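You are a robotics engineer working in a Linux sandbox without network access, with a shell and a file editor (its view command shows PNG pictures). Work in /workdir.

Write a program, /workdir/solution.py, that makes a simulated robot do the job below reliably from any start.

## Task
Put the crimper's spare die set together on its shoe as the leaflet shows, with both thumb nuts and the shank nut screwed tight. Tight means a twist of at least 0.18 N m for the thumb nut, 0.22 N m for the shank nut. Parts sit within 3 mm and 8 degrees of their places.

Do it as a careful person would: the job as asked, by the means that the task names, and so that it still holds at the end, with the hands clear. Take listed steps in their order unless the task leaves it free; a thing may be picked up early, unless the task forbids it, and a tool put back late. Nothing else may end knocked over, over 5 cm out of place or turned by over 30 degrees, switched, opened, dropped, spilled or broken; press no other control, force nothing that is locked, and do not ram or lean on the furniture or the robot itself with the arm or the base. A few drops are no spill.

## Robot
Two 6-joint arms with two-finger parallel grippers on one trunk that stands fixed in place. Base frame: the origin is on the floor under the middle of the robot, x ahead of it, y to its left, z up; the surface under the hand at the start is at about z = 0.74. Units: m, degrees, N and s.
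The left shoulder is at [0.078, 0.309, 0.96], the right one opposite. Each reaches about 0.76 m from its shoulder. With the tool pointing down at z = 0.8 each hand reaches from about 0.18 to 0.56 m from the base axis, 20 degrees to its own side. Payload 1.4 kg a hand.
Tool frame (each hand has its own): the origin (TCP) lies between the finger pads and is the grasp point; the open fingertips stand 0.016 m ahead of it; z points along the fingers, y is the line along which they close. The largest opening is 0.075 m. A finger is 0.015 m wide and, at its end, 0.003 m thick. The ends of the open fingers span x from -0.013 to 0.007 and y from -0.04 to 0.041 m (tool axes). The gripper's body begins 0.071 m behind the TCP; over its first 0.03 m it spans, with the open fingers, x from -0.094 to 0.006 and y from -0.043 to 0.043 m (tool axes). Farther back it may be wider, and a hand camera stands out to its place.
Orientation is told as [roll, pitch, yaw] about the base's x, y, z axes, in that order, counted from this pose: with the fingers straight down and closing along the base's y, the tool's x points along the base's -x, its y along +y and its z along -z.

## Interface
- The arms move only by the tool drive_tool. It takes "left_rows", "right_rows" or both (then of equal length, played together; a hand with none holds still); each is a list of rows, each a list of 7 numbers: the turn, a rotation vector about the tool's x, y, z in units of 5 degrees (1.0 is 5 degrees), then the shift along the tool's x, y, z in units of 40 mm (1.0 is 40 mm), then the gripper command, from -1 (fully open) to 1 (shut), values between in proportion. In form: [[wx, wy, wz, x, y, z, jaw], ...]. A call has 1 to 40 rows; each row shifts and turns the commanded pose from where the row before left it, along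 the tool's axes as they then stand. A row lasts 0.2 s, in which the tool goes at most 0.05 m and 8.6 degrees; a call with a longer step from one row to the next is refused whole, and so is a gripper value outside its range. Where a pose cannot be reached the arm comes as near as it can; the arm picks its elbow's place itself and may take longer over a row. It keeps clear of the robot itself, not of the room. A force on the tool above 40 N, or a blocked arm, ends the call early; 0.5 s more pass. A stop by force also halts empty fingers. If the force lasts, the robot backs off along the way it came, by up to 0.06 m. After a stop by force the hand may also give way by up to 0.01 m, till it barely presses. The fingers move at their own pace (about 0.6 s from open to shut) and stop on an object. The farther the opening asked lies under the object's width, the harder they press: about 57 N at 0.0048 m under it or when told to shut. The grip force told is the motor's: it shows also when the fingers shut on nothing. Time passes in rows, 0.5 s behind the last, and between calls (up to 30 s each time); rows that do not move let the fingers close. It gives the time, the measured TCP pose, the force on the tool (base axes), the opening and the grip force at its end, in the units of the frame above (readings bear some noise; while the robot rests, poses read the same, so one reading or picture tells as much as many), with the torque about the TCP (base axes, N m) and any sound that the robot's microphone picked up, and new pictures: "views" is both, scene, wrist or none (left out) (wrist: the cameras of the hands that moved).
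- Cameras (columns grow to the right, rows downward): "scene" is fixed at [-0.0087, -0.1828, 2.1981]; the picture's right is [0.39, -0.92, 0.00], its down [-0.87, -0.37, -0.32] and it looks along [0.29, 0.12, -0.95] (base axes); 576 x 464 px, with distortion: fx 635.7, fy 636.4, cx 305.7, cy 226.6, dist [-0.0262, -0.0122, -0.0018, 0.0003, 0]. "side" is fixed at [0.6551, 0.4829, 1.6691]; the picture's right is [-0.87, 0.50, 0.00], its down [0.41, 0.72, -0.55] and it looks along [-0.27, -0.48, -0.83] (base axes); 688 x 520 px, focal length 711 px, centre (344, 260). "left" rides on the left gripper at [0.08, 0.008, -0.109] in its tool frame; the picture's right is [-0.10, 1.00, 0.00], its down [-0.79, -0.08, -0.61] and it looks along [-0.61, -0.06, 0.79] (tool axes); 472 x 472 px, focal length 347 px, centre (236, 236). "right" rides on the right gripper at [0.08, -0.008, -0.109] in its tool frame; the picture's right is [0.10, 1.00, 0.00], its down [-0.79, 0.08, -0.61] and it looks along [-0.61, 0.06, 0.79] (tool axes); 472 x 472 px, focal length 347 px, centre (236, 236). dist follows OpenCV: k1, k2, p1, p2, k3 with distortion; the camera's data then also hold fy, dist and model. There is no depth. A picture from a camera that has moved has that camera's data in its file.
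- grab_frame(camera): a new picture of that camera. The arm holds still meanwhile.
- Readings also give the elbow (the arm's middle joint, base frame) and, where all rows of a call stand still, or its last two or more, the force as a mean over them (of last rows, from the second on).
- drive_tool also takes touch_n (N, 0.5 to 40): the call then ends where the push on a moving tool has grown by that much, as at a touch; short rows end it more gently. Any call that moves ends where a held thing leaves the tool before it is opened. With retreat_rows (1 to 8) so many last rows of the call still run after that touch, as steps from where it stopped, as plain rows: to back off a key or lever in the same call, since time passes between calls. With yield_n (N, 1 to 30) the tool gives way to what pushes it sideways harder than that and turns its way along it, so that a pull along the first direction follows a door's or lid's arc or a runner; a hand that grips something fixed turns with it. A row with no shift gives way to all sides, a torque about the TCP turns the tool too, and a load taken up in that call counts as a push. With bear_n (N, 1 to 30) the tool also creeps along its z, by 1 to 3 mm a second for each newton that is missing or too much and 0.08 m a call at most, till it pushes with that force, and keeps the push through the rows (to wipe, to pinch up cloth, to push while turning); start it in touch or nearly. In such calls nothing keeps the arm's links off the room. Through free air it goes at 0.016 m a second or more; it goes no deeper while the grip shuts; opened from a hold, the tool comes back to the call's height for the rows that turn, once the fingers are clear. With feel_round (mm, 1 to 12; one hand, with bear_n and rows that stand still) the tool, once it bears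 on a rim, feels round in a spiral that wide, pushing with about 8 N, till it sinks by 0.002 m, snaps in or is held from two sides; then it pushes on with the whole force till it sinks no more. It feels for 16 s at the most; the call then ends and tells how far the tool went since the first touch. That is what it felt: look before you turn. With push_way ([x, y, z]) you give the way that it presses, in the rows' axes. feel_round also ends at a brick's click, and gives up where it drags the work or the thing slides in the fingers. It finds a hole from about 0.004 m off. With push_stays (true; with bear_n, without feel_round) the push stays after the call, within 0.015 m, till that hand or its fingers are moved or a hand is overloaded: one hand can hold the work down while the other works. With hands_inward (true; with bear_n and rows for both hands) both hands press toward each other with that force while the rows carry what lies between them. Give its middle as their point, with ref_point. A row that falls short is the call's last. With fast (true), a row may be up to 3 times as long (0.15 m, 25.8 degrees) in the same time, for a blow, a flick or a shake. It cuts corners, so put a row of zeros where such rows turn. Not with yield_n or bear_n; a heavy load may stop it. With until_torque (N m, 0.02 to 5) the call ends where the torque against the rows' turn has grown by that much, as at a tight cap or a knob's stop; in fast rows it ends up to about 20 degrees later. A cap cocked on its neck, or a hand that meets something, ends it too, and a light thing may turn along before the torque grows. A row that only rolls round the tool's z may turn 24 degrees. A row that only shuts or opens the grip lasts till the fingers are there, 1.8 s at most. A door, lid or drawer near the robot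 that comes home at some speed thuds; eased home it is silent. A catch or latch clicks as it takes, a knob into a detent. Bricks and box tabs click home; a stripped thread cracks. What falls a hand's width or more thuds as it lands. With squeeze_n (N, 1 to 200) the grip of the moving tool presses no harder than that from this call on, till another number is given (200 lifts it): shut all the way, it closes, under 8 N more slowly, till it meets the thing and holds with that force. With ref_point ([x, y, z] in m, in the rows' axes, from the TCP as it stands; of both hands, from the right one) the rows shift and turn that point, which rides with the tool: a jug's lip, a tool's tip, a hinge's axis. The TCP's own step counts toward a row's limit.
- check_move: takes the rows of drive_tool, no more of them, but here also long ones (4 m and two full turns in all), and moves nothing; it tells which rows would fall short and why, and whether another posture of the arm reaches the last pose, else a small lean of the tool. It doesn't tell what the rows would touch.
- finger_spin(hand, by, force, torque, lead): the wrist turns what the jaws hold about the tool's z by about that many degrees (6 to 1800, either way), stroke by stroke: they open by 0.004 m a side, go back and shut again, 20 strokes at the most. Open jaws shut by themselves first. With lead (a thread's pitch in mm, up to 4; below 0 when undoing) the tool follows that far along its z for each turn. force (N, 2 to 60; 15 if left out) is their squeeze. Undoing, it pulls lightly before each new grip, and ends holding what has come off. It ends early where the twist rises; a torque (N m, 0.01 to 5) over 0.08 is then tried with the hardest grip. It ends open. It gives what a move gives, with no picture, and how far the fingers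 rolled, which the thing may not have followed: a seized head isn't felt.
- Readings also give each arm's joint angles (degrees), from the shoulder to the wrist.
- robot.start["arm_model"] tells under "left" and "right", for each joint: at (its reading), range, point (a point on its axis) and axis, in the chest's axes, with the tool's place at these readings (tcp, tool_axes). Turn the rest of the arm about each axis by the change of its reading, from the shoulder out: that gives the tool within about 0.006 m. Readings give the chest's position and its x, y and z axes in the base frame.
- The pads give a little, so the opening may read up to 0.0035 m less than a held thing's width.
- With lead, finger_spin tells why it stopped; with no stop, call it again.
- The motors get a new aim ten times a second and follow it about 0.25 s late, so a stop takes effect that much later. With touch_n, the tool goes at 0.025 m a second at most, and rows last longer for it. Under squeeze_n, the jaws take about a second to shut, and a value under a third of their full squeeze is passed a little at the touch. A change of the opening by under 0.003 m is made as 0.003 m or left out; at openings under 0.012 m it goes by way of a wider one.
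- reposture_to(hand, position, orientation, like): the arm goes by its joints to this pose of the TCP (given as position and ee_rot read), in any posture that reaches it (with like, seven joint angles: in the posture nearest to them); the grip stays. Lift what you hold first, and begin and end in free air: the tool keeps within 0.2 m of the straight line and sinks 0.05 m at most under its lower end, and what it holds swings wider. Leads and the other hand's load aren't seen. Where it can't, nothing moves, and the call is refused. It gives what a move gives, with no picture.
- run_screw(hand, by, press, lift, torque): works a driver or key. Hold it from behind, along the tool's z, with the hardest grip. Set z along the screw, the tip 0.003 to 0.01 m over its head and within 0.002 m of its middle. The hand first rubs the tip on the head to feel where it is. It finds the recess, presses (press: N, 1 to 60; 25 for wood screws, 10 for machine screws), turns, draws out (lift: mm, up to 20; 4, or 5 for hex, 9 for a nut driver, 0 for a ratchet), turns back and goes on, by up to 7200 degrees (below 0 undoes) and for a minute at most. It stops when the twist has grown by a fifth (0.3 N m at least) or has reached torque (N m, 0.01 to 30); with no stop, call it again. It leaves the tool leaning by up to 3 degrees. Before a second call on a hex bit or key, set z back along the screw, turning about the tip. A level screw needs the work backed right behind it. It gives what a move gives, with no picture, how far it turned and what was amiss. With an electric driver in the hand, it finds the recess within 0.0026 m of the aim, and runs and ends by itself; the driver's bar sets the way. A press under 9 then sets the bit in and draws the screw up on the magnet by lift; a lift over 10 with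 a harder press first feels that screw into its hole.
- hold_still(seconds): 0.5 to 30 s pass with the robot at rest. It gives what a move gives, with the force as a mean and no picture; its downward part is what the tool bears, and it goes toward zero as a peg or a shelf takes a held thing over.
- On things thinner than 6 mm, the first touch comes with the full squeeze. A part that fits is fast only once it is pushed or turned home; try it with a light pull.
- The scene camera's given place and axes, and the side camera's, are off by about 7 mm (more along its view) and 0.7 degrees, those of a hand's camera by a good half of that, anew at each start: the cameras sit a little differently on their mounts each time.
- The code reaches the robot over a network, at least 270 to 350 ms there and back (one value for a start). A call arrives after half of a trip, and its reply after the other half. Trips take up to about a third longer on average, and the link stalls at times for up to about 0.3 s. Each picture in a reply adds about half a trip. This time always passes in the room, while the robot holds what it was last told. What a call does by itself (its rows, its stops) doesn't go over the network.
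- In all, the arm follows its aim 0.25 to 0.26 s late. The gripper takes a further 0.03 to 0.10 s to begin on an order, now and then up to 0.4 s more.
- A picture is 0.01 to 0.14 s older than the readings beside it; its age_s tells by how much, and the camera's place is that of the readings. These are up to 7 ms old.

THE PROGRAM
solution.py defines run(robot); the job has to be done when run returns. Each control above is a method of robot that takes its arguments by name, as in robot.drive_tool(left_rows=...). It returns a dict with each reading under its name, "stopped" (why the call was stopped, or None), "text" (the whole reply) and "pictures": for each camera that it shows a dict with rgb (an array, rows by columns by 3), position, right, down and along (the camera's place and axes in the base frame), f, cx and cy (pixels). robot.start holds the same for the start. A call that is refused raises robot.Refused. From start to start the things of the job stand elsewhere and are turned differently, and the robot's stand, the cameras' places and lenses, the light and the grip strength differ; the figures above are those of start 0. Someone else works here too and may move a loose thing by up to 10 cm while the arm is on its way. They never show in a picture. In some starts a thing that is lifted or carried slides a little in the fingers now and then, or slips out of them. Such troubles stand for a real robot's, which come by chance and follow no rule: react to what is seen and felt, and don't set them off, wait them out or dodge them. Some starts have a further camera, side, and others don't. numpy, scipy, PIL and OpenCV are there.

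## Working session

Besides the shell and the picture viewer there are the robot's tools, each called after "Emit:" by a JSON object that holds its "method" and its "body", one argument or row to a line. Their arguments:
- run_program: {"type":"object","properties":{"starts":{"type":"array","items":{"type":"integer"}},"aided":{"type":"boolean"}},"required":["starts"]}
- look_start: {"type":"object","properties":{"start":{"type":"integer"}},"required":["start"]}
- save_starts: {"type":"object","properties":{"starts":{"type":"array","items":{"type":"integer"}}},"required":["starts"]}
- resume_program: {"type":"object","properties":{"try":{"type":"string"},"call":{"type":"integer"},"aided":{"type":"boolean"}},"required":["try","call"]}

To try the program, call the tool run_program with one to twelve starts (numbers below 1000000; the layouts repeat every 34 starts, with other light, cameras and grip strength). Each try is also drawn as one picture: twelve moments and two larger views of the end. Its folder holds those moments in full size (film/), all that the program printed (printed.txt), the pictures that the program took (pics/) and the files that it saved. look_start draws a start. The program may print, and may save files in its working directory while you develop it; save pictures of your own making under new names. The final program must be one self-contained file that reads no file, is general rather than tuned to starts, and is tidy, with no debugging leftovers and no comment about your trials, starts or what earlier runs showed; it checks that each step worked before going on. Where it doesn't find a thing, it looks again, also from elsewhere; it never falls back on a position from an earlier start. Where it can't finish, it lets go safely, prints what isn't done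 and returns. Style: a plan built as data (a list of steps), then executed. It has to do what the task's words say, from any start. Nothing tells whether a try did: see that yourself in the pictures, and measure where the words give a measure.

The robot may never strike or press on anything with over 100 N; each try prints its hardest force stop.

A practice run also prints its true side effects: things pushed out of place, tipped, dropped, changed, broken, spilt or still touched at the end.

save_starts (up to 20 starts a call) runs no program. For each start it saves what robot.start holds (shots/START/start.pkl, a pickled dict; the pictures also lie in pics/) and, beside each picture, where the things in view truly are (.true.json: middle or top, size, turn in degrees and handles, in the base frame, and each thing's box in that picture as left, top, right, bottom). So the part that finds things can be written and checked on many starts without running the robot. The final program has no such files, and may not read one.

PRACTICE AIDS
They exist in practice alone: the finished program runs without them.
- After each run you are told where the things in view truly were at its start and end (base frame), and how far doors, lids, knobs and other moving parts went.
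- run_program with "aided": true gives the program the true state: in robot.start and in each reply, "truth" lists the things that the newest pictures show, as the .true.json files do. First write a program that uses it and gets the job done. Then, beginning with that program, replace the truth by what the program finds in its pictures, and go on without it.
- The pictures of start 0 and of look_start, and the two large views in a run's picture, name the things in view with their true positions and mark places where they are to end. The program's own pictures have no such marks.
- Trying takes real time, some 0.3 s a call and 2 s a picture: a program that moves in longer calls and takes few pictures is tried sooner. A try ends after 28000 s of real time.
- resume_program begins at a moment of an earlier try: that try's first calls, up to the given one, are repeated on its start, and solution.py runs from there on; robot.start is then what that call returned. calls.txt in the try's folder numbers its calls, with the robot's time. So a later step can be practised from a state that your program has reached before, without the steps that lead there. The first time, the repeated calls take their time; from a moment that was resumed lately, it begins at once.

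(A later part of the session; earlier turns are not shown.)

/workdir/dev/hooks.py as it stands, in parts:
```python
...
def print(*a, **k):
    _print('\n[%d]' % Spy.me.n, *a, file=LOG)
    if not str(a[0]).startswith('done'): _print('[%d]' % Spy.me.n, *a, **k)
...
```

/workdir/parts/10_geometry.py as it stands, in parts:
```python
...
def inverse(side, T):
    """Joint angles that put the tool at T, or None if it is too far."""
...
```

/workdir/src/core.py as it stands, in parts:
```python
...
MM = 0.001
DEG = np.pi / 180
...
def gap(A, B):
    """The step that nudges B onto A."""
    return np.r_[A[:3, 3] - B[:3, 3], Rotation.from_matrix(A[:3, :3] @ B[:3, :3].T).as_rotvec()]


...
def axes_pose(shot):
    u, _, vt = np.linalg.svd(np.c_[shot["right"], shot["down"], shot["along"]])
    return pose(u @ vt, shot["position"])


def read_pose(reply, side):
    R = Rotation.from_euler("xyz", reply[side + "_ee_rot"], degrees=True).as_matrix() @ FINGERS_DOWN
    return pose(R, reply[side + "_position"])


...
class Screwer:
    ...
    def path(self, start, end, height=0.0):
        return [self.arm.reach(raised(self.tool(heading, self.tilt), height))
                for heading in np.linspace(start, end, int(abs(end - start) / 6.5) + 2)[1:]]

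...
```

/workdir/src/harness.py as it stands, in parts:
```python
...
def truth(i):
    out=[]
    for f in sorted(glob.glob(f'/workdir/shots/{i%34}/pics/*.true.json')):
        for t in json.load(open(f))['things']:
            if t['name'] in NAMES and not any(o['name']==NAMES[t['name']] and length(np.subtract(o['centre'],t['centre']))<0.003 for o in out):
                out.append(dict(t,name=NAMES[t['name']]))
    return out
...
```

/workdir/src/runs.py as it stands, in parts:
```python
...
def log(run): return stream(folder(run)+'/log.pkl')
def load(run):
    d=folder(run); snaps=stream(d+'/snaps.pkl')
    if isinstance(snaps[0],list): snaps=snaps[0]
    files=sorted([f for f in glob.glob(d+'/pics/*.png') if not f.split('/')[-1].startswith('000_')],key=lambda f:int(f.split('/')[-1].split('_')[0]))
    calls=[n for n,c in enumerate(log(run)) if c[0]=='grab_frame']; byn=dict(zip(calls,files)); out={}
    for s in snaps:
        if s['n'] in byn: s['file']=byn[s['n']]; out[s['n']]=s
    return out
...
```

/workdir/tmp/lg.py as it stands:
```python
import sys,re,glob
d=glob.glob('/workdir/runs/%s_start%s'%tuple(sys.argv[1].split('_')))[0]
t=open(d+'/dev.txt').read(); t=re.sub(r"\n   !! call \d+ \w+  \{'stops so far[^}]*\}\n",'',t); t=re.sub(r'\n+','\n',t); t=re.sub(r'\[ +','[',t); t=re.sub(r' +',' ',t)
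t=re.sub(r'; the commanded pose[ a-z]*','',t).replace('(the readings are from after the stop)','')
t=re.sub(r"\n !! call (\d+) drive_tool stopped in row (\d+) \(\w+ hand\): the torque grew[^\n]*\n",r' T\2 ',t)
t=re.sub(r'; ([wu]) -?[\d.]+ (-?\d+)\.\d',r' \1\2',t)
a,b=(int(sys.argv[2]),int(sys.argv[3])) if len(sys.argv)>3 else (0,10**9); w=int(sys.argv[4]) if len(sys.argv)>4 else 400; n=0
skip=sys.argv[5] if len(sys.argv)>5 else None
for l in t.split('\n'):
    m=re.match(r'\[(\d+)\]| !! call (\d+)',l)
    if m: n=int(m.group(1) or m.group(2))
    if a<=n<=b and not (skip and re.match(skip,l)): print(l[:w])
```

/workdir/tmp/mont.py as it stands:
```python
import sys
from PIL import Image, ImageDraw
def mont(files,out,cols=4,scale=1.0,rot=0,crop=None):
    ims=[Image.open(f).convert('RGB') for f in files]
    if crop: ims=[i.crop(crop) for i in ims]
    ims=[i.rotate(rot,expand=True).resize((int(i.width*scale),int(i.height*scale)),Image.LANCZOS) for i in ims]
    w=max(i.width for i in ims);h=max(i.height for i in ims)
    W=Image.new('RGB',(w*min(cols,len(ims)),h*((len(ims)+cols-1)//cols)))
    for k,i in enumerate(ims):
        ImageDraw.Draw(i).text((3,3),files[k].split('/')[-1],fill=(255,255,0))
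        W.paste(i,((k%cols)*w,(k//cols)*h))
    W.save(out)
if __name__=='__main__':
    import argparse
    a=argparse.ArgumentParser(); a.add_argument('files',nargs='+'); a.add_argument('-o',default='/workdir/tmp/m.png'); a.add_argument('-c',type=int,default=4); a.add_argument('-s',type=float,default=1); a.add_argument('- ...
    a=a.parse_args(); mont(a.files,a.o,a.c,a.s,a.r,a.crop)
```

```bash
cd /workdir && ls runs/024_start5 | head -30; ls shots/5/pics; cat tmp/tab.txt | head -60 | cut -c1-250
```

```text
calls.txt
dev.txt
film
film.png
log.pkl
ov_0005.jpg
ov_0007.jpg
ov_0009.jpg
ov_0012.jpg
ov_0014.jpg
ov_0018.jpg
ov_0020.jpg
ov_0022.jpg
ov_0024.jpg
ov_0026.jpg
ov_0029.jpg
ov_0031.jpg
ov_0033.jpg
ov_0035.jpg
ov_0037.jpg
ov_0041.jpg
ov_0044.jpg
ov_0046.jpg
ov_0048.jpg
ov_0050.jpg
ov_0052.jpg
ov_0055.jpg
ov_0057.jpg
ov_0059.jpg
ov_0062.jpg
000_left.json
000_left.png
000_left.true.json
000_right.json
000_right.png
000_right.true.json
000_scene.json
000_scene.png
000_scene.true.json
000_side.json
000_side.png
000_side.true.json
== curling punch
0 [0.255, -0.007, 0.763] y-169 t0 z[0.74, 0.787]
1 [0.365, 0.441, 0.763] y-167 t0 z[0.74, 0.787]
2 [0.436, 0.059, 0.763] y64 t0 z[0.74, 0.787]
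3 [0.439, 0.086, 0.763] y91 t0 z[0.74, 0.787]
4 [0.43, 0.174, 0.763] y-154 t0 z[0.74, 0.787]
5 [0.427, 0.177, 0.763] y99 t0 z[0.74, 0.787]
6 [0.676, 0.366, 0.763] y-139 t0 z[0.74, 0.787]
7 [0.547, 0.334, 0.763] y71 t0 z[0.74, 0.787]
8 [0.43, 0.175, 0.763] y-173 t0 z[0.74, 0.787]
9 [0.472, 0.095, 0.763] y-149 t0 z[0.74, 0.787]
10 [0.577, 0.037, 0.763] y163 t0 z[0.74, 0.787]
11 [0.369, 0.047, 0.763] y133 t0 z[0.74, 0.787]
12 [0.447, 0.01, 0.763] y177 t0 z[0.74, 0.787]
13 [0.506, 0.279, 0.763] y110 t0 z[0.74, 0.787]
14 [0.303, 0.003, 0.763] y-126 t0 z[0.74, 0.787]
15 [0.48, 0.279, 0.763] y123 t0 z[0.74, 0.787]
16 [0.42, 0.352, 0.763] y-123 t0 z[0.74, 0.787]
17 [0.409, 0.408, 0.763] y34 t0 z[0.74, 0.787]
18 [0.287, 0.132, 0.763] y166 t0 z[0.74, 0.787]
19 [0.516, 0.31, 0.763] y-86 t0 z[0.74, 0.787]
20 [0.37, 0.119, 0.763] y-1 t0 z[0.74, 0.787]
21 [0.273, 0.216, 0.763] y148 t0 z[0.74, 0.787]
22 [0.417, 0.507, 0.763] y95 t0 z[0.74, 0.787]
23 [0.527, 0.255, 0.763] y-49 t0 z[0.74, 0.787]
24 [0.526, 0.202, 0.763] y17 t0 z[0.74, 0.787]
25 [0.602, 0.347, 0.763] y141 t0 z[0.74, 0.787]
26 [0.417, 0.146, 0.763] y62 t0 z[0.74, 0.787]
27 [0.684, 0.348, 0.763] y-121 t0 z[0.74, 0.787]
28 [0.551, 0.221, 0.763] y7 t0 z[0.74, 0.787]
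29 [0.338, 0.103, 0.763] y145 t0 z[0.74, 0.787]
30 [0.335, 0.036, 0.763] y-53 t0 z[0.74, 0.787]
31 [0.709, 0.348, 0.763] y178 t0 z[0.74, 0.787]
32 [0.281, -0.058, 0.763] y-10 t0 z[0.74, 0.787]
33 [0.613, 0.213, 0.763] y5 t0 z[0.74, 0.787]
== die block
0 [0.33, -0.025, 0.751] y-141 t0 z[0.74, 0.763]
1 [0.408, -0.36, 0.751] y138 t0 z[0.74, 0.763]
2 [0.41, -0.247, 0.751] y178 t0 z[0.74, 0.763]
3 [0.347, -0.258, 0.751] y4 t0 z[0.74, 0.763]
4 [0.533, -0.476, 0.751] y67 t0 z[0.74, 0.763]
5 [0.512, -0.22, 0.759] y-19 t0 z[0.748, 0.771]
6 [0.522, -0.073, 0.759] y115 t0 z[0.748, 0.771]
7 [0.298, -0.362, 0.757] y107 t14 z[0.74, 0.774]
8 [0.284, -0.272, 0.757] y111 t14 z[0.74, 0.773]
9 [0.318, -0.113, 0.751] y106 t0 z[0.74, 0.763]
10 [0.582, -0.034, 0.751] y-173 t0 z[0.74, 0.763]
11 [0.642, 0.077, 0.751] y126 t0 z[0.74, 0.763]
12 [0.586, -0.236, 0.759] y-152 t0 z[0.748, 0.771]
13 [0.292, -0.31, 0.751] y-156 t0 z[0.74, 0.763]
14 [0.314, -0.082, 0.751] y-131 t0 z[0.74, 0.763]
15 [0.48, -0.264, 0.759] y83 t0 z[0.748, 0.771]
16 [0.285, -0.239, 0.751] y-23 t0 z[0.74, 0.763]
17 [0.457, -0.112, 0.756] y59 t18 z[0.74, 0.773]
18 [0.279, -0.167, 0.756] y130 t11 z[0.74, 0.772]
19 [0.239, -0.137, 0.751] y97 t0 z[0.74, 0.763]
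20 [0.349, -0.338, 0.751] y-64 t0 z[0.74, 0.763]
21 [0.335, 0.166, 0.751] y141 t0 z[0.74, 0.763]
22 [0.416, 0.094, 0.751] y3 t0 z[0.74, 0.763]
23 [0.461, -0.388, 0.751] y-23 t0 z[0.74, 0.763]
```

```bash
cd /workdir && python tmp/lg.py 024_8 0 2000 260 'z ' | cut -c1-260 | tail -n +18 | head -90
```

```text
[29] weak spring 0.59/0.59 at [0.513, 0.034, 0.762] tilt 0 
[31] FOUND punch 0.71/0.72 at [0.428, 0.173, 0.764] tilt 0 
[33] FOUND pillar 0.69/0.69 at [0.536, 0.27, 0.794] tilt 0 
[33] FOUND pillar 0.68/0.69 at [0.54, 0.181, 0.795] tilt 0 
[43] FOUND spring 0.73/0.75 at [0.514, 0.038, 0.761] tilt 0 sits 243.3 -15.5 25.4; 
[45] t=183 PICK die block right direct tilt 3 cost 5.9 opening 42.0; 
[58] place direct cost 1.8 drop 0 width 23.7 slid [0.7 0.1 0.6 -0.2 -0. -0.3]; over [-0.3 -0.7 4.9 0.3 0.3 -0.3]; in 0 -2.0; sits 0.7 -1.3 0.3; 
[70] done: die block in its pocket
sits 187.3 -24.3 70.7; 
[73] t=229 PICK clamp right direct tilt -10 cost 1.9 opening 46.0; 
[86] place direct cost 1.7 drop 8 width 27.6 slid [0.1 -0. 0.9 -0. -0.4 -0.1]; over [-0.1 -2.6 18.6 3.4 -0.1 -0. ]; in 0 17.8; in 2 1.5; sits 0.7 0.6 0.4; 
[102] done: clamp on the left stud
sits 388.8 -23.7 49.6; 
[105] t=282 PICK clamp right direct tilt 0 cost 1.6 opening 46.0; 
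[116] place direct cost 1.3 drop 0 width 27.6 slid [-0.2 -0. 0.9 0. -0.3 0.1]; over [-0.3 0.4 23. 1.4 0.2 0.2]; in 0 12.6; in 0 4.1; in 0 -0.7; sits 0.5 -0.4 0.6; 
[130] done: clamp on the right stud
sits 409.3 -33.3 0.0; 
[133] t=327 PICK thumb nut right direct tilt -10 cost 1.8 opening 42.6; 
[145] place direct cost 1.2 drop 4.5 width 24.0 slid [-0.3 -0. -0. 0.1 0.8 0. ]; over [-0.4 -2.5 7.3 0. 0.2 -0. ]; in 0 6.3; in 2 3.6; sits 0.4 5.1 0.7; 
SCREW right tilt 0 sweep 110.0 -50.0; 
UNDO -5.8 u-19 u-35 u-47 u-50 u-45 u-44 u-39 u-33 u-34 u-28 u-24 u-21 u-15 u-13 u-15 u-9 u-4 u-6 u-4 u-4 u-3 u-9 u0 u-5 u-5 u-1 u-1 u-6 u-2; 
SCREW right tilt 0 sweep 110.0 -50.0; 
[371] done: thumb nut tight on the left stud
sits 359.8 -34.4 0.0; 
[375] t=866 PICK thumb nut right direct tilt -0 cost 1.3 opening 42.6; 
[389] place direct cost 0.7 drop 4.5 width 23.7 slid [1.1 0.1 -0.2 -0.2 0.9 0. ]; over [-0.5 -0.2 12.5 0.1 0.3 0.1]; in 0 7.4; in 0 7.1; in 2 6.9; in 3.5 6.7; over [0.2 -0. 13.7 0. 0.2 -0. ]; in 0 6.8; in 0 4.6; sits 0.5 5.4 0.4; 
SCREW right tilt 0 sweep 110.0 -50.0; 
[466] thumb nut tight on the right stud: the fingers do not get round the thumb nut
sits 0.3 4.6 0.6; 
SCREW right tilt 0 sweep 110.0 -50.0; 
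[480] thumb nut tight on the right stud: the fingers do not get round the thumb nut
sits 0.3 4.4 0.5; 
SCREW right tilt 0 sweep 110.0 -50.0; 
UNDO -1.9 u-18 u-23 u-24 u-23 u-9 u-13 u-16 u-21 u-25 u-30 u-44 u-39 u-39 u-45 u-46 u-40 u-44 u-34 u-35 u-32 u-27 u-21 u-20 u-21 u-12 u-10 u-11 u-6 u-6; 
SCREW right tilt 0 sweep 110.0 -50.0; 
[759] done: thumb nut tight on the right stud
sits 113.8 -4.3 95.1; 
[765] t=1632 PICK spring left via tilt 20 cost 0.2 opening 44.0; 
[780] place via cost 0.1 drop 0 width 25.2 slid [2.5 -0.5 -0.8 0.8 0.1 -0.3]; over [0.5 -0.5 5.8 -0.2 0.1 -0.1]; in 0 3.4; in 0 3.5; in 0 3.5; sits 114.0 -4.1 95.0; 
[799] t=1723 PICK punch plate right via tilt -4 cost 0.8 opening 58.0; 
[814] place via cost 2.5 drop 0 width 39.9 slid [3. -0.2 -2.1 -0.2 1.1 -1.3]; over [0.5 -1. 2.9 0.1 0.3 -0.2]; in 0 2.2; in 0 2.2; sits 114.0 -4.1 95.0; 
[833] t=1781 PICK spring left via tilt 10 cost 0.2 opening 44.0; 
[850] place via cost 0.0 drop 0 width 24.6 slid [-0.4 -0.4 -1.8 0.4 -0.4 -0.3]; over [-2.3 0.6 4.8 0.4 0.3 0.1]; in 0 4.4; in 0 4.4; sits 114.5 -5.7 92.4; 
[871] t=1864 PICK spring right via tilt 10 cost 0.1 opening 44.0; 
[885] place via cost 0.0 drop 0 width 24.9 slid [2.3 -0.6 -4.1 1.2 -3.2 -0.5]; over [0.5 -1.8 6.7 -0. -0.3 0. ]; in 0 6.2; in 0 6.3; sits 114.1 -5.2 93.4; 
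[904] t=1935 PICK spring right via tilt 10 cost 0.1 opening 44.0; 
[916] place via cost 0.0 drop 0 width 24.9 slid [0.1 -0.7 -2.1 1.6 -2.2 -0.2]; over [1. -1.1 5.9 -0.1 -0.3 -0.1]; in 0 5.5; in 0 5.4; sits 114.3 -5.2 93.7; 
[933] t=1989 PICK spring right via tilt 10 cost 0.1 opening 44.0; 
[945] place via cost 0.0 drop 0 width 25.5 slid [0.8 0. -0.3 -0. 2.3 0.1]; over [0.6 -1.3 3.7 -0.5 0.2 -0.3]; in 0 3.2; in 0 3.2; sits 114.3 -5.2 93.9; 
[963] t=2047 PICK spring left via tilt 10 cost 0.2 opening 44.0; 
[977] place via cost 0.0 drop 0 width 25.2 slid [8.8 0. 8.4 0.4 -2.8 0.2]; over [-2. -1. 11. -0.1 0.1 -0.3]; in 0 10.8; in 0 10.8; sits 114.2 -5.1 93.9; 
[998] t=2127 PICK spring right via tilt 1 cost 0.2 opening 44.0; 
[1013] place via cost 0.0 drop 0 width 24.6 slid [1.7 -0.3 0.9 0.3 -0.5 -0.1]; over [1.4 -0.7 3.9 0.3 -0.1 0. ]; in 0 3.4; in 0 3.4; sits 114.1 -5.0 93.9; 
[1030] t=2202 PICK spring right via tilt 0 cost 0.1 opening 44.0; 
[1043] place via cost 0.0 drop 0 width 25.5 slid [1. -0.2 0.6 0.1 -0.2 0.2]; over [1. -0.8 3.7 0.1 -0.3 -0.1]; in 0 2.0; in 0 2.0; in 0 2.0; sits 114.2 -5.0 94.0; 
[1061] t=2266 PICK spring right via tilt 10 cost 0.1 opening 44.0; 
[1072] place via cost 0.0 drop 0 width 25.2 slid [-1.4 -0.2 0.3 0.1 0.3 -0.3]; over [1. -0.9 4.5 -0.2 -0.1 0.2]; in 0 2.3; in 0 2.4; in 0 2.3; sits 114.2 -5.1 94.1; 
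[1090] t=2327 PICK spring left via tilt 10 cost 0.2 opening 44.0; 
[1105] place via cost 0.0 drop 0 width 24.9 slid [0.3 -0.2 -0.2 0.2 -0.3 -0.1]; over [-0.6 0.7 4. 0.2 -0.4 -0.1]; in 0 2.4; in 0 2.4; in 0 2.4; sits 114.2 -5.0 94.0; 
[1124] t=2408 PICK spring left via tilt 10 cost 0.2 opening 44.0; 
[1136] place via cost 0.0 drop 0 width 25.2 slid [-0.1 0.1 -0.9 -0.2 0.3 -0. ]; over [-1. -0.7 5. -0.2 0.1 -0. ]; in 0 2.8; in 0 2.7; in 0 2.7; 
[1149] Stopped, because it does not stay in its place. Not done: stop pin in the front hole; pillar in the left hole; pillar in the right hole; spring over the left pillar; spring over the right pillar; punch plate on the pillars; punch through the boss; shank
```

```bash
cd /workdir && python tmp/mont.py -h 2>&1 | head; python tmp/mont.py runs/024_start5/ov_0254.jpg runs/024_start5/ov_0259.jpg shots/5/pics/000_side.png shots/8/pics/000_side.png -c 2 -s 700 -o tmp/m.png; ls runs/024_start8/ov_07[5-9]*
```

```text
usage: mont.py [-h] [-o O] [-c C] [-s S] [-r R] [--crop CROP CROP CROP CROP]
               files [files ...]

positional arguments:
  files

options:
  -h, --help            show this help message and exit
  -o O
  -c C
runs/024_start8/ov_0750.jpg
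runs/024_start8/ov_0759.jpg
runs/024_start8/ov_0763.jpg
runs/024_start8/ov_0765.jpg
runs/024_start8/ov_0769.jpg
runs/024_start8/ov_0771.jpg
runs/024_start8/ov_0774.jpg
runs/024_start8/ov_0780.jpg
runs/024_start8/ov_0782.jpg
runs/024_start8/ov_0784.jpg
runs/024_start8/ov_0787.jpg
runs/024_start8/ov_0793.jpg
runs/024_start8/ov_0796.jpg
runs/024_start8/ov_0799.jpgbash:  6107 Killed                     python tmp/mont.py runs/024_start5/ov_0254.jpg runs/024_start5/ov_0259.jpg shots/5/pics/000_side.png shots/8/pics/000_side.png -c 2 -s 700 -o tmp/m.png
```

```bash
cd /workdir && cat tmp/mont.py; python tmp/mont.py runs/024_start5/ov_0254.jpg runs/024_start5/ov_0259.jpg runs/024_start8/ov_0763.jpg runs/024_start8/ov_0765.jpg -c 2 -s 0.7 -o tmp/m.png
```

```text
import sys
from PIL import Image, ImageDraw
def mont(files,out,cols=4,scale=1.0,rot=0,crop=None):
    ims=[Image.open(f).convert('RGB') for f in files]
    if crop: ims=[i.crop(crop) for i in ims]
    ims=[i.rotate(rot,expand=True).resize((int(i.width*scale),int(i.height*scale)),Image.LANCZOS) for i in ims]
    w=max(i.width for i in ims);h=max(i.height for i in ims)
    W=Image.new('RGB',(w*min(cols,len(ims)),h*((len(ims)+cols-1)//cols)))
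    for k,i in enumerate(ims):
        ImageDraw.Draw(i).text((3,3),files[k].split('/')[-1],fill=(255,255,0))
        W.paste(i,((k%cols)*w,(k//cols)*h))
    W.save(out)
if __name__=='__main__':
    import argparse
    a=argparse.ArgumentParser(); a.add_argument('files',nargs='+'); a.add_argument('-o',default='/workdir/tmp/m.png'); a.add_argument('-c',type=int,default=4); a.add_argument('-s',type=float,default=1); a.add_argument('-r',type=int,default=0); a.add_argument('--crop',type=int,nargs=4)
    a=a.parse_args(); mont(a.files,a.o,a.c,a.s,a.r,a.crop)
```

View /workdir/tmp/m.png

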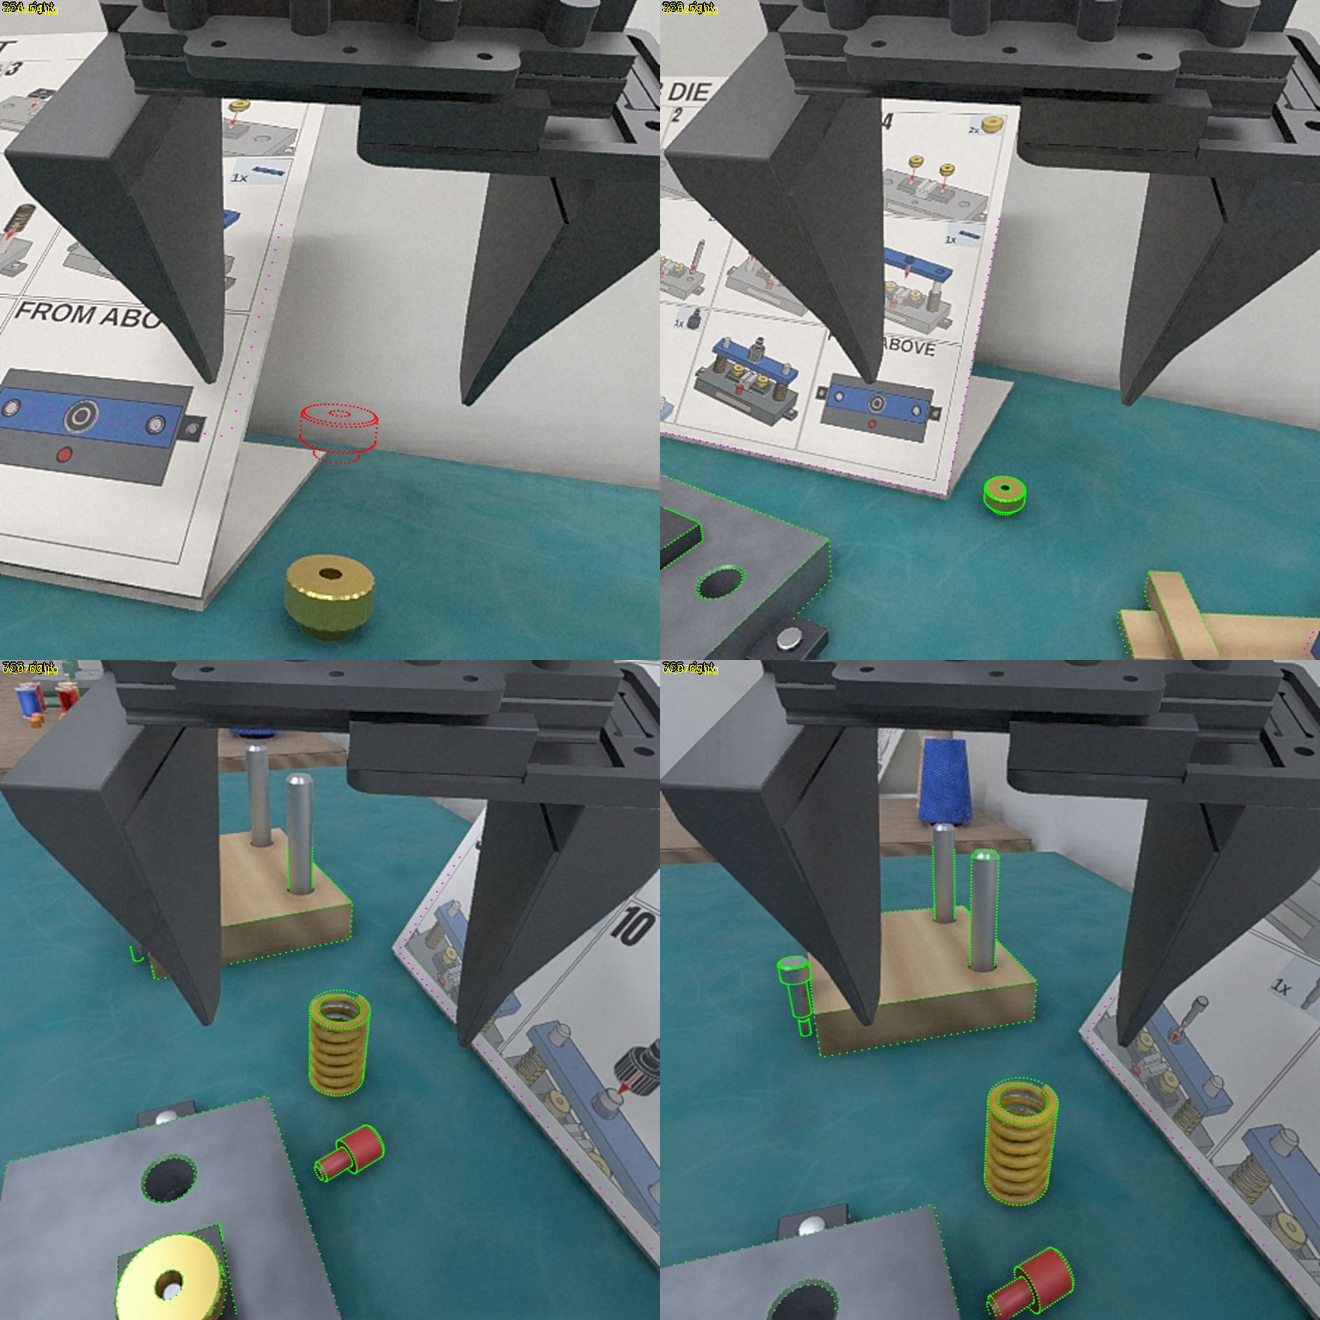

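```bash
cd /workdir && cat parts/10_geometry.py | sed -n 60,149p; cat src/runs.py; python - <<'E'
import sys; sys.path.insert(0,'src')
from harness import *
L=runs.log('024_5')
for n in (251,252,253,260,261,262,270,271):
    name,kw,r=L[n]
    print(n,name,r.get('right_position'),r.get('right_ee_rot'),r.get('right_joint angles'),r.get('stopped'))
    if 'right_position' in r: print('   inv',inverse('right',read_pose(r,'right')))
for t in truth(8): print(t)
E
```

```text
def apply(T, points):
    return points @ T[:3, :3].T + T[:3, 3]


def nudge(T, step):
    """T shifted by step[:3] and turned about its own origin by step[3:]."""
    return pose(rotation(step[3:]) @ T[:3, :3], T[:3, 3] + step[:3])


def gap(A, B):
    """The step that nudges B onto A."""
    return np.r_[A[:3, 3] - B[:3, 3], Rotation.from_matrix(A[:3, :3] @ B[:3, :3].T).as_rotvec()]


def skew(v):
    return np.array([[0, -v[2], v[1]], [v[2], 0, -v[0]], [-v[1], v[0], 0]])


def length(v):
    return float(np.linalg.norm(v))


def spread(mm, degrees):
    """Covariance of a pose from its standard deviations."""
    return np.diag(np.r_[np.broadcast_to(mm, 3) * MM, np.broadcast_to(degrees, 3) * DEG] ** 2)


def twice(R):
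    """R acting on both halves of a step."""
    return np.kron(np.eye(2), R)


def recast(covariance, R=np.eye(3), lever=np.zeros(3)):
    """The covariance of a pose in turned axes, and for an origin that lies further out by lever."""
    A = twice(R) @ np.block([[np.eye(3), -skew(lever)], [np.zeros((3, 3)), np.eye(3)]])
    return A @ covariance @ A.T


def raised(T, mm):
    return shifted(z=mm * MM) @ T


# ------------------------------------------------------------------ kinematics

FINGERS_DOWN = np.diag([-1.0, 1.0, -1.0])
ARM_BASE = {"left": np.array([0.06, 0.3, 0.96]), "right": np.array([0.06, -0.3, 0.96])}
SHOULDER, UPPER_ARM, FOREARM, WRIST_LINK, ELBOW_KINK = 0.02, 0.264, 0.25224, 0.074, 13.761 * DEG
WRIST_TO_TOOL = np.array([0.0442, 0.0, 0.1663])
JOINT_LOW = np.array([-100, -40, 15, -88, -88, -118]) * DEG
JOINT_HIGH = np.array([100, 118, 152, 88, 88, 118]) * DEG


def tool_axes(heading, tilt):
    """The tool facing along heading, with its fingers swung forward by tilt (degrees)."""
    return rotation(Z * heading * DEG) @ rotation(-Y * tilt * DEG) @ FINGERS_DOWN


def chain(side, q):
    """The tool's pose, and a point on and the direction of each joint's axis."""
    swing = rotation(Z * q[0])
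    slopes = np.cumsum([q[1], q[2] - ELBOW_KINK, q[3] + ELBOW_KINK])
    links = np.c_[np.sin(slopes), np.zeros(3), np.cos(slopes)] * [[UPPER_ARM], [FOREARM], [WRIST_LINK]]
    points = ARM_BASE[side] + np.cumsum([np.zeros(3), X * SHOULDER, *links, np.zeros(3)], axis=0) @ swing.T
    wrist = swing @ rotation(Y * (slopes[2] - np.pi))
    R = wrist @ rotation(X * q[4]) @ FINGERS_DOWN @ rotation(Z * q[5])
    axes = np.array([Z, swing[:, 1], swing[:, 1], swing[:, 1], wrist[:, 0], R[:, 2]])
    return pose(R, points[5] + R @ WRIST_TO_TOOL), points, axes


def forward(side, q):
    return chain(side, q)[0]


def inverse(side, T):
    """Joint angles that put the tool at T, or None if it is too far."""
    wrist = T[:3, 3] - T[:3, :3] @ WRIST_TO_TOOL - ARM_BASE[side]
    swing = np.arctan2(wrist[1], wrist[0])
    R = rotation(-Z * swing) @ T[:3, :3]
    lean = np.arcsin(np.clip(R[1, 2], -1, 1))
    slope = np.pi + np.arctan2(-R[0, 2], -R[2, 2])
    out = np.hypot(wrist[0], wrist[1]) - SHOULDER - WRIST_LINK * np.sin(slope)
    up = wrist[2] - WRIST_LINK * np.cos(slope)
    cosine = (out ** 2 + up ** 2 - UPPER_ARM ** 2 - FOREARM ** 2) / (2 * UPPER_ARM * FOREARM)
    if abs(cosine) > 1:
        return None
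    bend = np.arccos(cosine)
    shoulder = np.arctan2(out, up) - np.arctan2(FOREARM * np.sin(bend), UPPER_ARM + FOREARM * cosine)
    elbow = bend + ELBOW_KINK
    return np.array([swing, shoulder, elbow, slope - shoulder - elbow, lean, np.arctan2(R[1, 0], R[1, 1])])
import glob, json, pickle, sys, cv2, numpy as np
sys.path.insert(0,'/workdir/src')
from core import *
def folder(run): return glob.glob('/workdir/runs/%s*'%run)[0] if '_' not in run else '/workdir/runs/%s_start%s'%tuple(run.split('_'))
def stream(path):
    f=open(path,'rb'); out=[]
    while True:
        try: out.append(pickle.load(f))
        except EOFError: return out
def log(run): return stream(folder(run)+'/log.pkl')
def load(run):
    d=folder(run); snaps=stream(d+'/snaps.pkl')
    if isinstance(snaps[0],list): snaps=snaps[0]
    files=sorted([f for f in glob.glob(d+'/pics/*.png') if not f.split('/')[-1].startswith('000_')],key=lambda f:int(f.split('/')[-1].split('_')[0]))
    calls=[n for n,c in enumerate(log(run)) if c[0]=='grab_frame']; byn=dict(zip(calls,files)); out={}
    for s in snaps:
        if s['n'] in byn: s['file']=byn[s['n']]; out[s['n']]=s
    return out
def picture(s):
    j=json.load(open(s['file'][:-4]+'.json')); j['rgb']=cv2.imread(s['file'])[...,::-1].copy()
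    p=Picture(j)
    if s['side'] in('left','right'): p.free=~p.silhouette(fingers_shape(s['width']),invert(s['mount']),2)
    return p
251 drive_tool [0.6764, -0.0915, 0.8078] [-2.8, -43.0, 21.3] [19.1, 70.5, 0.0, 41.1, 25.2, 91.4, -1.6] None
   inv [ 0.33394574  1.23253691  0.71409434  0.44347514 -0.02306788 -0.02765633]
252 grab_frame None None None None
253 drive_tool [0.701, -0.091, 0.7727] [-4.0, -45.1, 17.6] [19.3, 86.3, 0.0, 18.2, 30.5, 95.2, 1.2] None
   inv [ 0.33608438  1.51309631  0.30499085  0.53800017 -0.09027275  0.02048623]
260 drive_tool [0.6726, -0.0993, 0.8029] [-2.8, -42.0, 20.6] [18.6, 69.7, 0.0, 43.3, 25.0, 91.4, -1.5] None
   inv [ 0.32500027  1.21638319  0.75689281  0.43432069 -0.02574553 -0.02567263]
261 grab_frame None None None None
262 drive_tool [0.7033, -0.0908, 0.7892] [-3.6, -46.3, 17.6] [19.1, 82.0, 0.0, 24.1, 27.7, 94.7, 1.1] None
   inv [ 0.3332969   1.43719504  0.40608636  0.49153113 -0.08170371  0.01810445]
270 grab_frame None None None None
271 drive_tool [0.7083, -0.0895, 0.7917] [-3.8, -47.9, 17.5] [19.1, 82.1, 0.0, 24.1, 26.0, 95.0, 1.1] None
   inv [ 0.3340441   1.43320756  0.42048985  0.45336244 -0.08753799  0.01925419]
{'name': 'die block', 'centre': [0.284, -0.272, 0.757], 'size': [0.04, 0.036, 0.023], 'yaw': 111.0, 'tilt': 14, 'foot_top_z': [0.74, 0.773]}
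{'name': 'clamp', 'centre': [0.28, -0.152, 0.745], 'size': [0.036, 0.028, 0.01], 'yaw': -160.0, 'tilt': 0, 'foot_top_z': [0.74, 0.75]}
{'name': 'pillar', 'centre': [0.536, 0.275, 0.794], 'size': [0.016, 0.016, 0.093], 'yaw': -87.0, 'tilt': 0, 'foot_top_z': [0.748, 0.841]}
{'name': 'spring', 'centre': [0.514, 0.04, 0.762], 'size': [0.027, 0.025, 0.045], 'yaw': 20.0, 'tilt': 0, 'foot_top_z': [0.74, 0.785], 'box': [175, 241, 200, 280]}
{'name': 'clamp', 'centre': [0.398, -0.497, 0.745], 'size': [0.036, 0.028, 0.01], 'yaw': 40.0, 'tilt': 0, 'foot_top_z': [0.74, 0.75]}
{'name': 'pillar', 'centre': [0.541, 0.185, 0.794], 'size': [0.016, 0.016, 0.093], 'yaw': -87.0, 'tilt': 0, 'foot_top_z': [0.748, 0.841], 'box': [300, 268, 324, 325]}
{'name': 'spring', 'centre': [0.34, -0.004, 0.762], 'size': [0.027, 0.025, 0.045], 'yaw': 127.0, 'tilt': 0, 'foot_top_z': [0.74, 0.785], 'box': [90, 101, 131, 145]}
{'name': 'stop pin', 'centre': [0.502, -0.005, 0.747], 'size': [0.014, 0.014, 0.027], 'yaw': -76.0, 'tilt': 90, 'foot_top_z': [0.738, 0.755], 'box': [146, 238, 162, 257]}
{'name': 'punch plate', 'centre': [0.518, -0.185, 0.757], 'size': [0.192, 0.04, 0.02], 'yaw': -102.0, 'tilt': 4, 'foot_top_z': [0.74, 0.775], 'box': [0, 249, 94, 281]}
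{'name': 'punch', 'centre': [0.43, 0.175, 0.763], 'size': [0.016, 0.016, 0.047], 'yaw': -173.0, 'tilt': 0, 'foot_top_z': [0.74, 0.787], 'box': [297, 182, 314, 214]}
{'name': 'thumb nut', 'centre': [0.567, -0.447, 0.747], 'size': [0.025, 0.025, 0.014], 'yaw': 8.0, 'tilt': 0, 'foot_top_z': [0.74, 0.754]}
{'name': 'thumb nut', 'centre': [0.278, -0.425, 0.747], 'size': [0.025, 0.025, 0.014], 'yaw': 117.0, 'tilt': 0, 'foot_top_z': [0.74, 0.754]}
{'name': 'shank nut', 'centre': [0.35, -0.113, 0.757], 'size': [0.034, 0.034, 0.043], 'yaw': -100.0, 'tilt': 92, 'foot_top_z': [0.739, 0.775], 'box': [0, 119, 38, 158]}
{'name': 'board', 'centre': [0.372, -0.345, 0.744], 'size': [0.21, 0.15, 0.008], 'yaw': -90.0, 'tilt': 0, 'foot_top_z': [0.74, 0.748]}
{'name': 'holder', 'centre': [0.499, 0.227, 0.754], 'size': [0.15, 0.13, 0.028], 'yaw': -87.0, 'tilt': 0, 'foot_top_z': [0.74, 0.768], 'box': [276, 178, 424, 289]}
{'name': 'rest', 'centre': [0.535, -0.322, 0.747], 'size': [0.14, 0.056, 0.014], 'yaw': -89.0, 'tilt': 0, 'foot_top_z': [0.74, 0.754]}
```

```bash
cd /workdir && cat parts/40_estimate.py
```

```text
# ------------------------------------------------------------------ the filter

STATES = 180


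class Frame:
    """A pose relative to a parent, whose error is six of the filter's states."""

    size = 6

    def __init__(self):
        self.parent, self.T, self.states = None, np.eye(4), None

    def placed(self):
        """The pose in the base frame, and the twist that each state gives it."""
        above, J = self.parent.placed() if self.parent else (np.eye(4), np.zeros((6, STATES)))
        T, R = above @ self.T, above[:3, :3]
        J[:, self.states] = np.block([[R, skew(T[:3, 3]) @ R], [np.zeros((3, 3)), R]])
        return T, J

    @property
    def pose(self):
        return self.parent.pose @ self.T if self.parent else self.T

    def correct(self, step):
        self.T = nudge(self.T, step)


class Joints:
    """An arm's tool frame.  Each joint's reading is off by an offset, a slope, backlash and a drift."""

    size = 24
    MIDDLE = np.array([0, 30, 90, 50, 0, 0]) * DEG
    OFFSET = np.array([1.5, 1.8, 2.2, 2.8, 2.8, 2.8]) * DEG
    SLOPE = np.array([0.025, 0.02, 0.02, 0.025, 0.025, 0.006])
    BACKLASH = np.array([0.17, 0.02, 0.0, 0.02, 0.08, 0.1]) * DEG
    DRIFT = np.array([0.12, 0.18, 0.2, 0.3, 0.3, 0.3]) * DEG
    DRIFT_TRAVEL = 60 * DEG
    PRIOR = np.diag(np.r_[OFFSET, SLOPE, np.full(6, 0.08 * DEG), DRIFT] ** 2)

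    def __init__(self, side, reading):
        self.side, self.reading, self.heading, self.states = side, reading, np.zeros(6), None
        self.terms = np.array([np.zeros(6), np.zeros(6), self.BACKLASH, np.zeros(6)])

    def _weights(self, q, heading):
        drift = np.exp(-length(q - self.reading) / self.DRIFT_TRAVEL)
        return np.array([np.ones(6), q - self.MIDDLE, -heading, np.full(6, drift)])

    def true(self, reading, heading):
        """The true angles at this reading, with the joints last moved the ways of heading."""
        return reading + (self._weights(reading, heading) * self.terms).sum(axis=0)

    def reading_for(self, q, heading=np.zeros(6)):
        rough = q - self.terms[0] - self.terms[1] * (q - self.MIDDLE)
        return rough + q - self.true(rough, heading)

    @property
    def q(self):
        return self.true(self.reading, self.heading)

    @property
    def pose(self):
        return forward(self.side, self.q)

    def placed(self):
        T, points, axes = chain(self.side, self.q)
        J = np.zeros((6, STATES))
        J[:, self.states] = (np.tile(np.c_[np.cross(points, axes), axes].T, 4)
                             * self._weights(self.reading, self.heading).ravel())
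        return T, J

    def correct(self, step):
        self.terms += step.reshape(4, 6)


class Filter:
    """A Kalman filter over the errors of all frames."""

    def __init__(self):
        self.frames, self.P = [], np.zeros((STATES, STATES))

    def add(self, frame, covariance=0.0):
        first = sum(other.size for other in self.frames)
        frame.states = slice(first, first + frame.size)
        self.P[frame.states, frame.states] = covariance
        self.frames.append(frame)
        return frame

    def attach(self, frame, parent, T, covariance):
        """Start afresh on a frame, at T in its parent's frame."""
        frame.parent, frame.T = parent, T
        self.P[frame.states] = self.P[:, frame.states] = 0
        self.P[frame.states, frame.states] = covariance

    def loosen(self, frame, covariance):
        self.P[frame.states, frame.states] += covariance

    def moved(self, joints, reading):
        """Take a new reading of an arm; the farther it went, the less is known of its drift."""
        kept = np.exp(-length(reading - joints.reading) / joints.DRIFT_TRAVEL)
        drift = slice(joints.states.stop - 6, joints.states.stop)
        joints.reading = reading
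        joints.terms[3] *= kept
        self.P[drift] *= kept
        self.P[:, drift] *= kept
        self.P[drift, drift] += np.diag((1 - kept ** 2) * joints.DRIFT ** 2 + (0.04 * DEG) ** 2)

    @staticmethod
    def _relative(frame, viewer):
        (T, J), (V, K) = frame.placed(), viewer.placed()
        H = J - K
        H[:3] -= skew(T[:3, 3]) @ H[3:]
        return invert(V) @ T, twice(V[:3, :3].T) @ H

    def expect(self, frame, viewer):
        """Where frame should be as seen from viewer, and the covariance of that."""
        T, H = self._relative(frame, viewer)
        return T, H @ self.P @ H.T

    def update(self, frame, camera, match):
        total = np.zeros(STATES)
        for _ in range(3):
            T, H = self._relative(frame, camera)
            gain = self.P @ H.T @ np.linalg.inv(np.eye(6) + match.information @ H @ self.P @ H.T)
            step = gain @ (match.pull + match.information @ (gap(match.T, T) + H @ total)) - total
            total += step
            for each in self.frames:
                each.correct(step[each.states])
        self.P -= gain @ match.information @ H @ self.P
        self.P = (self.P + self.P.T) / 2
```

```bash
cd /workdir && python - <<'E'
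import sys; sys.path.insert(0,'src')
from harness import *
np.set_printoptions(linewidth=220, suppress=True, precision=3)
S=runs.load('024_5'); L=runs.log('024_5')
for n in (250,252,254,259,261,263,268,270):
    if n not in S: continue
    s=S[n]; j=json.load(open(s['file'][:-4]+'.json'))
    print(n,s['side'],gap(s['camera'],axes_pose(j))/np.repeat([MM,DEG],3), [(t[0],t[3]) for t in s['things'] if t[3]])
    print('   nut',[ (t[1],t[2][:3,3]) for t in s['things'] if t[0]=='thumb nut'], 'shoe', s['things'][0][2][:3,3])
for n in (251,253,262,271): print(L[n][2]['text'][:900])
E
```

```text
252 right [-2.319 14.652  3.182  2.793 -1.208  0.325] [('thumb nut', np.float64(0.7926057602473602))]
   nut [(True, array([ 0.425, -0.313,  0.74 ])), (True, array([ 0.722, -0.072,  0.74 ]))] shoe [0.581 0.083 0.74 ]
254 right [ 2.327 16.404  9.973  3.237 -2.442  0.512] []
   nut [(True, array([ 0.425, -0.313,  0.74 ])), (False, array([ 0.722, -0.072,  0.74 ]))] shoe [0.581 0.083 0.74 ]
259 right [-3.275 14.939  3.725  2.478 -1.578  0.019] [('shoe', np.float64(0.8340770349257804)), ('rest', np.float64(0.8331142795812022)), ('clamp', np.float64(0.7931187952311521)), ('thumb nut', np.float64(0.8036075816382561))]
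   nut [(True, array([ 0.425, -0.313,  0.74 ])), (True, array([ 0.722, -0.072,  0.74 ]))] shoe [0.581 0.083 0.74 ]
261 right [-3.555 16.502  4.092  2.618 -1.13   0.121] [('rest', np.float64(0.8532397378703848)), ('thumb nut', np.float64(0.769381214208089))]
   nut [(True, array([ 0.425, -0.313,  0.74 ])), (True, array([ 0.722, -0.072,  0.74 ]))] shoe [0.581 0.083 0.74 ]
263 right [-6.67  11.827  1.154  2.324  0.598  0.451] []
   nut [(True, array([ 0.425, -0.313,  0.74 ])), (False, array([ 0.722, -0.072,  0.74 ]))] shoe [0.581 0.083 0.74 ]
268 right [-2.982 14.939  3.374  2.383 -1.514 -0.105] [('shoe', np.float64(0.851661892453299)), ('rest', np.float64(0.7784126841705964)), ('clamp', np.float64(0.8435837087877235)), ('thumb nut', np.float64(0.8111307374685525))]
   nut [(True, array([ 0.425, -0.313,  0.74 ])), (True, array([ 0.722, -0.072,  0.74 ]))] shoe [0.581 0.083 0.74 ]
270 right [-2.903 15.477  3.637  2.508 -1.14   0.288] [('thumb nut', np.float64(0.7746697767237374))]
   nut [(True, array([ 0.425, -0.313,  0.74 ])), (True, array([ 0.722, -0.072,  0.74 ]))] shoe [0.581 0.083 0.74 ]
t: 693.2
left_position: [0.1039, 0.5535, 0.9967]
left_ee_rot: [-0.7, -8.9, 81.1]
left_contact_force: [0.6, 0.1, 0.7]
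left_wrist_torque: [0.03, 0.01, -0.02]
left_width: 0.0442
left_grip_force: 0.1
left_joint angles: [-80.7, -1.8, 0.0, 101.7, 71.2, 89.4, 0.5]
left_elbow: [0.062, 0.3121, 1.224]
right_position: [0.6764, -0.0915, 0.8078]
right_ee_rot: [-2.8, -43.0, 21.3]
right_contact_force: [0.1, 0.4, 0.1]
right_wrist_torque: [-0.02, 0.03, -0.01]
right_width: 0.0745
right_grip_force: 0.0
right_joint angles: [19.1, 70.5, 0.0, 41.1, 25.2, 91.4, -1.6]
right_elbow: [0.3141, -0.212, 1.0481]
right joints allow a turn about the tool's z of: [120.0, -110.0]
chest position: [0.0, 0.0, 0.9601]
chest axes: [[1.0, 0.0, 0.0], [0.0, 1.0, 0.0], [0.0, 0.0, 1.0]]
t: 704.2
left_position: [0.1038, 0.5531, 0.9966]
left_ee_rot: [-0.7, -8.9, 81.2]
left_contact_force: [-0.2, 0.2, 0.5]
left_wrist_torque: [-0.02, -0.04, -0.01]
left_width: 0.0442
left_grip_force: 0.1
left_joint angles: [-80.7, -1.8, 0.0, 101.8, 71.2, 89.4, 0.5]
left_elbow: [0.0621, 0.3111, 1.224]
right_position: [0.701, -0.091, 0.7727]
right_ee_rot: [-4.0, -45.1, 17.6]
right_contact_force: [1.4, 0.0, -0.5]
right_wrist_torque: [0.03, 0.04, 0.04]
right_width: 0.0745
right_grip_force: 0.1
right_joint angles: [19.3, 86.3, 0.0, 18.2, 30.5, 95.2, 1.2]
right_elbow: [0.328, -0.2069, 0.977]
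right joints allow a turn about the tool's z of: [110.0, -120.0]
chest position: [0.0, 0.0, 0.9601]
chest axes: [[1.0, 0.0, 0.0], [0.0, 1.0, 0.0], [0.0, 0.0, 1.0]]
t: 725.8
left_position: [0.1036, 0.5527, 0.9965]
left_ee_rot: [-0.7, -8.8, 81.2]
left_contact_force: [0.6, 0.9, 0.0]
left_wrist_torque: [0.0, -0.03, 0.0]
left_width: 0.0442
left_grip_force: 0.0
left_joint angles: [-80.7, -1.9, 0.0, 101.9, 71.2, 89.4, 0.5]
left_elbow: [0.0621, 0.3111, 1.224]
right_position: [0.7033, -0.0908, 0.7892]
right_ee_rot: [-3.6, -46.3, 17.6]
right_contact_force: [1.0, 1.1, 0.1]
right_wrist_torque: [0.0, 0.04, 0.01]
right_width: 0.0745
right_grip_force: 0.1
right_joint angles: [19.1, 82.0, 0.0, 24.1, 27.7, 94.7, 1.1]
right_elbow: [0.326, -0.208, 0.997]
right joints allow a turn about the tool's z of: [110.0, -120.0]
chest position: [0.0, 0.0, 0.9601]
chest axes: [[1.0, 0.0, 0.0], [0.0, 1.0, 0.0], [0.0, 0.0, 1.0]]
t: 745.1
left_position: [0.1035, 0.5524, 0.9961]
left_ee_rot: [-0.7, -8.8, 81.3]
left_contact_force: [0.5, 0.7, 0.2]
left_wrist_torque: [-0.03, -0.03, 0.0]
left_width: 0.0442
left_grip_force: 0.0
left_joint angles: [-80.7, -2.0, 0.0, 101.9, 71.2, 89.4, 0.5]
left_elbow: [0.0621, 0.3111, 1.224]
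right_position: [0.7083, -0.0895, 0.7917]
right_ee_rot: [-3.8, -47.9, 17.5]
right_contact_force: [3.6, 0.6, -1.0]
right_wrist_torque: [-0.01, 0.05, 0.03]
right_width: 0.0745
right_grip_force: 0.1
right_joint angles: [19.1, 82.1, 0.0, 24.1, 26.0, 95.0, 1.1]
right_elbow: [0.326, -0.2079, 0.996]
right joints allow a turn about the tool's z of: [110.0, -120.0]
chest position: [0.0, 0.0, 0.9601]
chest axes: [[1.0, 0.0, 0.0], [0.0, 1.0, 0.0], [0.0, 0.0, 1.0]]
```

```bash
cd /workdir && python tmp/mont.py runs/024_start5/ov_0252.jpg runs/024_start5/ov_0254.jpg runs/024_start5/ov_0261.jpg runs/024_start5/ov_0263.jpg -c 4 -s 0.45 -o tmp/m.png; python - <<'E'
import sys; sys.path.insert(0,'src')
from harness import *
np.set_printoptions(linewidth=220, suppress=True, precision=3)
S=runs.load('024_5'); L=runs.log('024_5')
for n in (252,254,261,263):
    s=S[n]; j=json.load(open(s['file'][:-4]+'.json')); print(j)
print(np.array(L[253][1]['right_rows']))
E
```

```text
{'position': [0.5529, -0.142, 0.8336], 'right': [-0.3955, 0.9128, -0.1025], 'down': [0.111, 0.1582, 0.9812], 'along': [0.9117, 0.3766, -0.1639], 'f': 347.0, 'cx': 236.0, 'cy': 236.0, 'age_s': 0.048}
{'position': [0.569, -0.133, 0.786], 'right': [-0.3207, 0.9398, -0.1187], 'down': [0.1072, 0.1605, 0.9812], 'along': [0.9411, 0.302, -0.1522], 'f': 347.0, 'cx': 236.0, 'cy': 236.0, 'age_s': 0.046}
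{'position': [0.549, -0.1484, 0.8314], 'right': [-0.387, 0.9165, -0.1009], 'down': [0.1302, 0.1626, 0.9781], 'along': [0.9128, 0.3654, -0.1822], 'f': 347.0, 'cx': 236.0, 'cy': 236.0, 'age_s': 0.054}
{'position': [0.5796, -0.1295, 0.8095], 'right': [-0.316, 0.9415, -0.117], 'down': [0.0377, 0.1357, 0.9901], 'along': [0.948, 0.3085, -0.0784], 'f': 347.0, 'cx': 236.0, 'cy': 236.0, 'age_s': 0.046}
[[ 0.402 -0.352  0.352 -0.273 -0.105  0.208 -1.   ]
 [ 0.224 -0.344  0.196 -0.148 -0.04   0.24  -1.   ]
 [ 0.218 -0.346  0.204 -0.105 -0.037  0.208 -1.   ]
 [ 0.     0.     0.     0.     0.     0.    -1.   ]]
```

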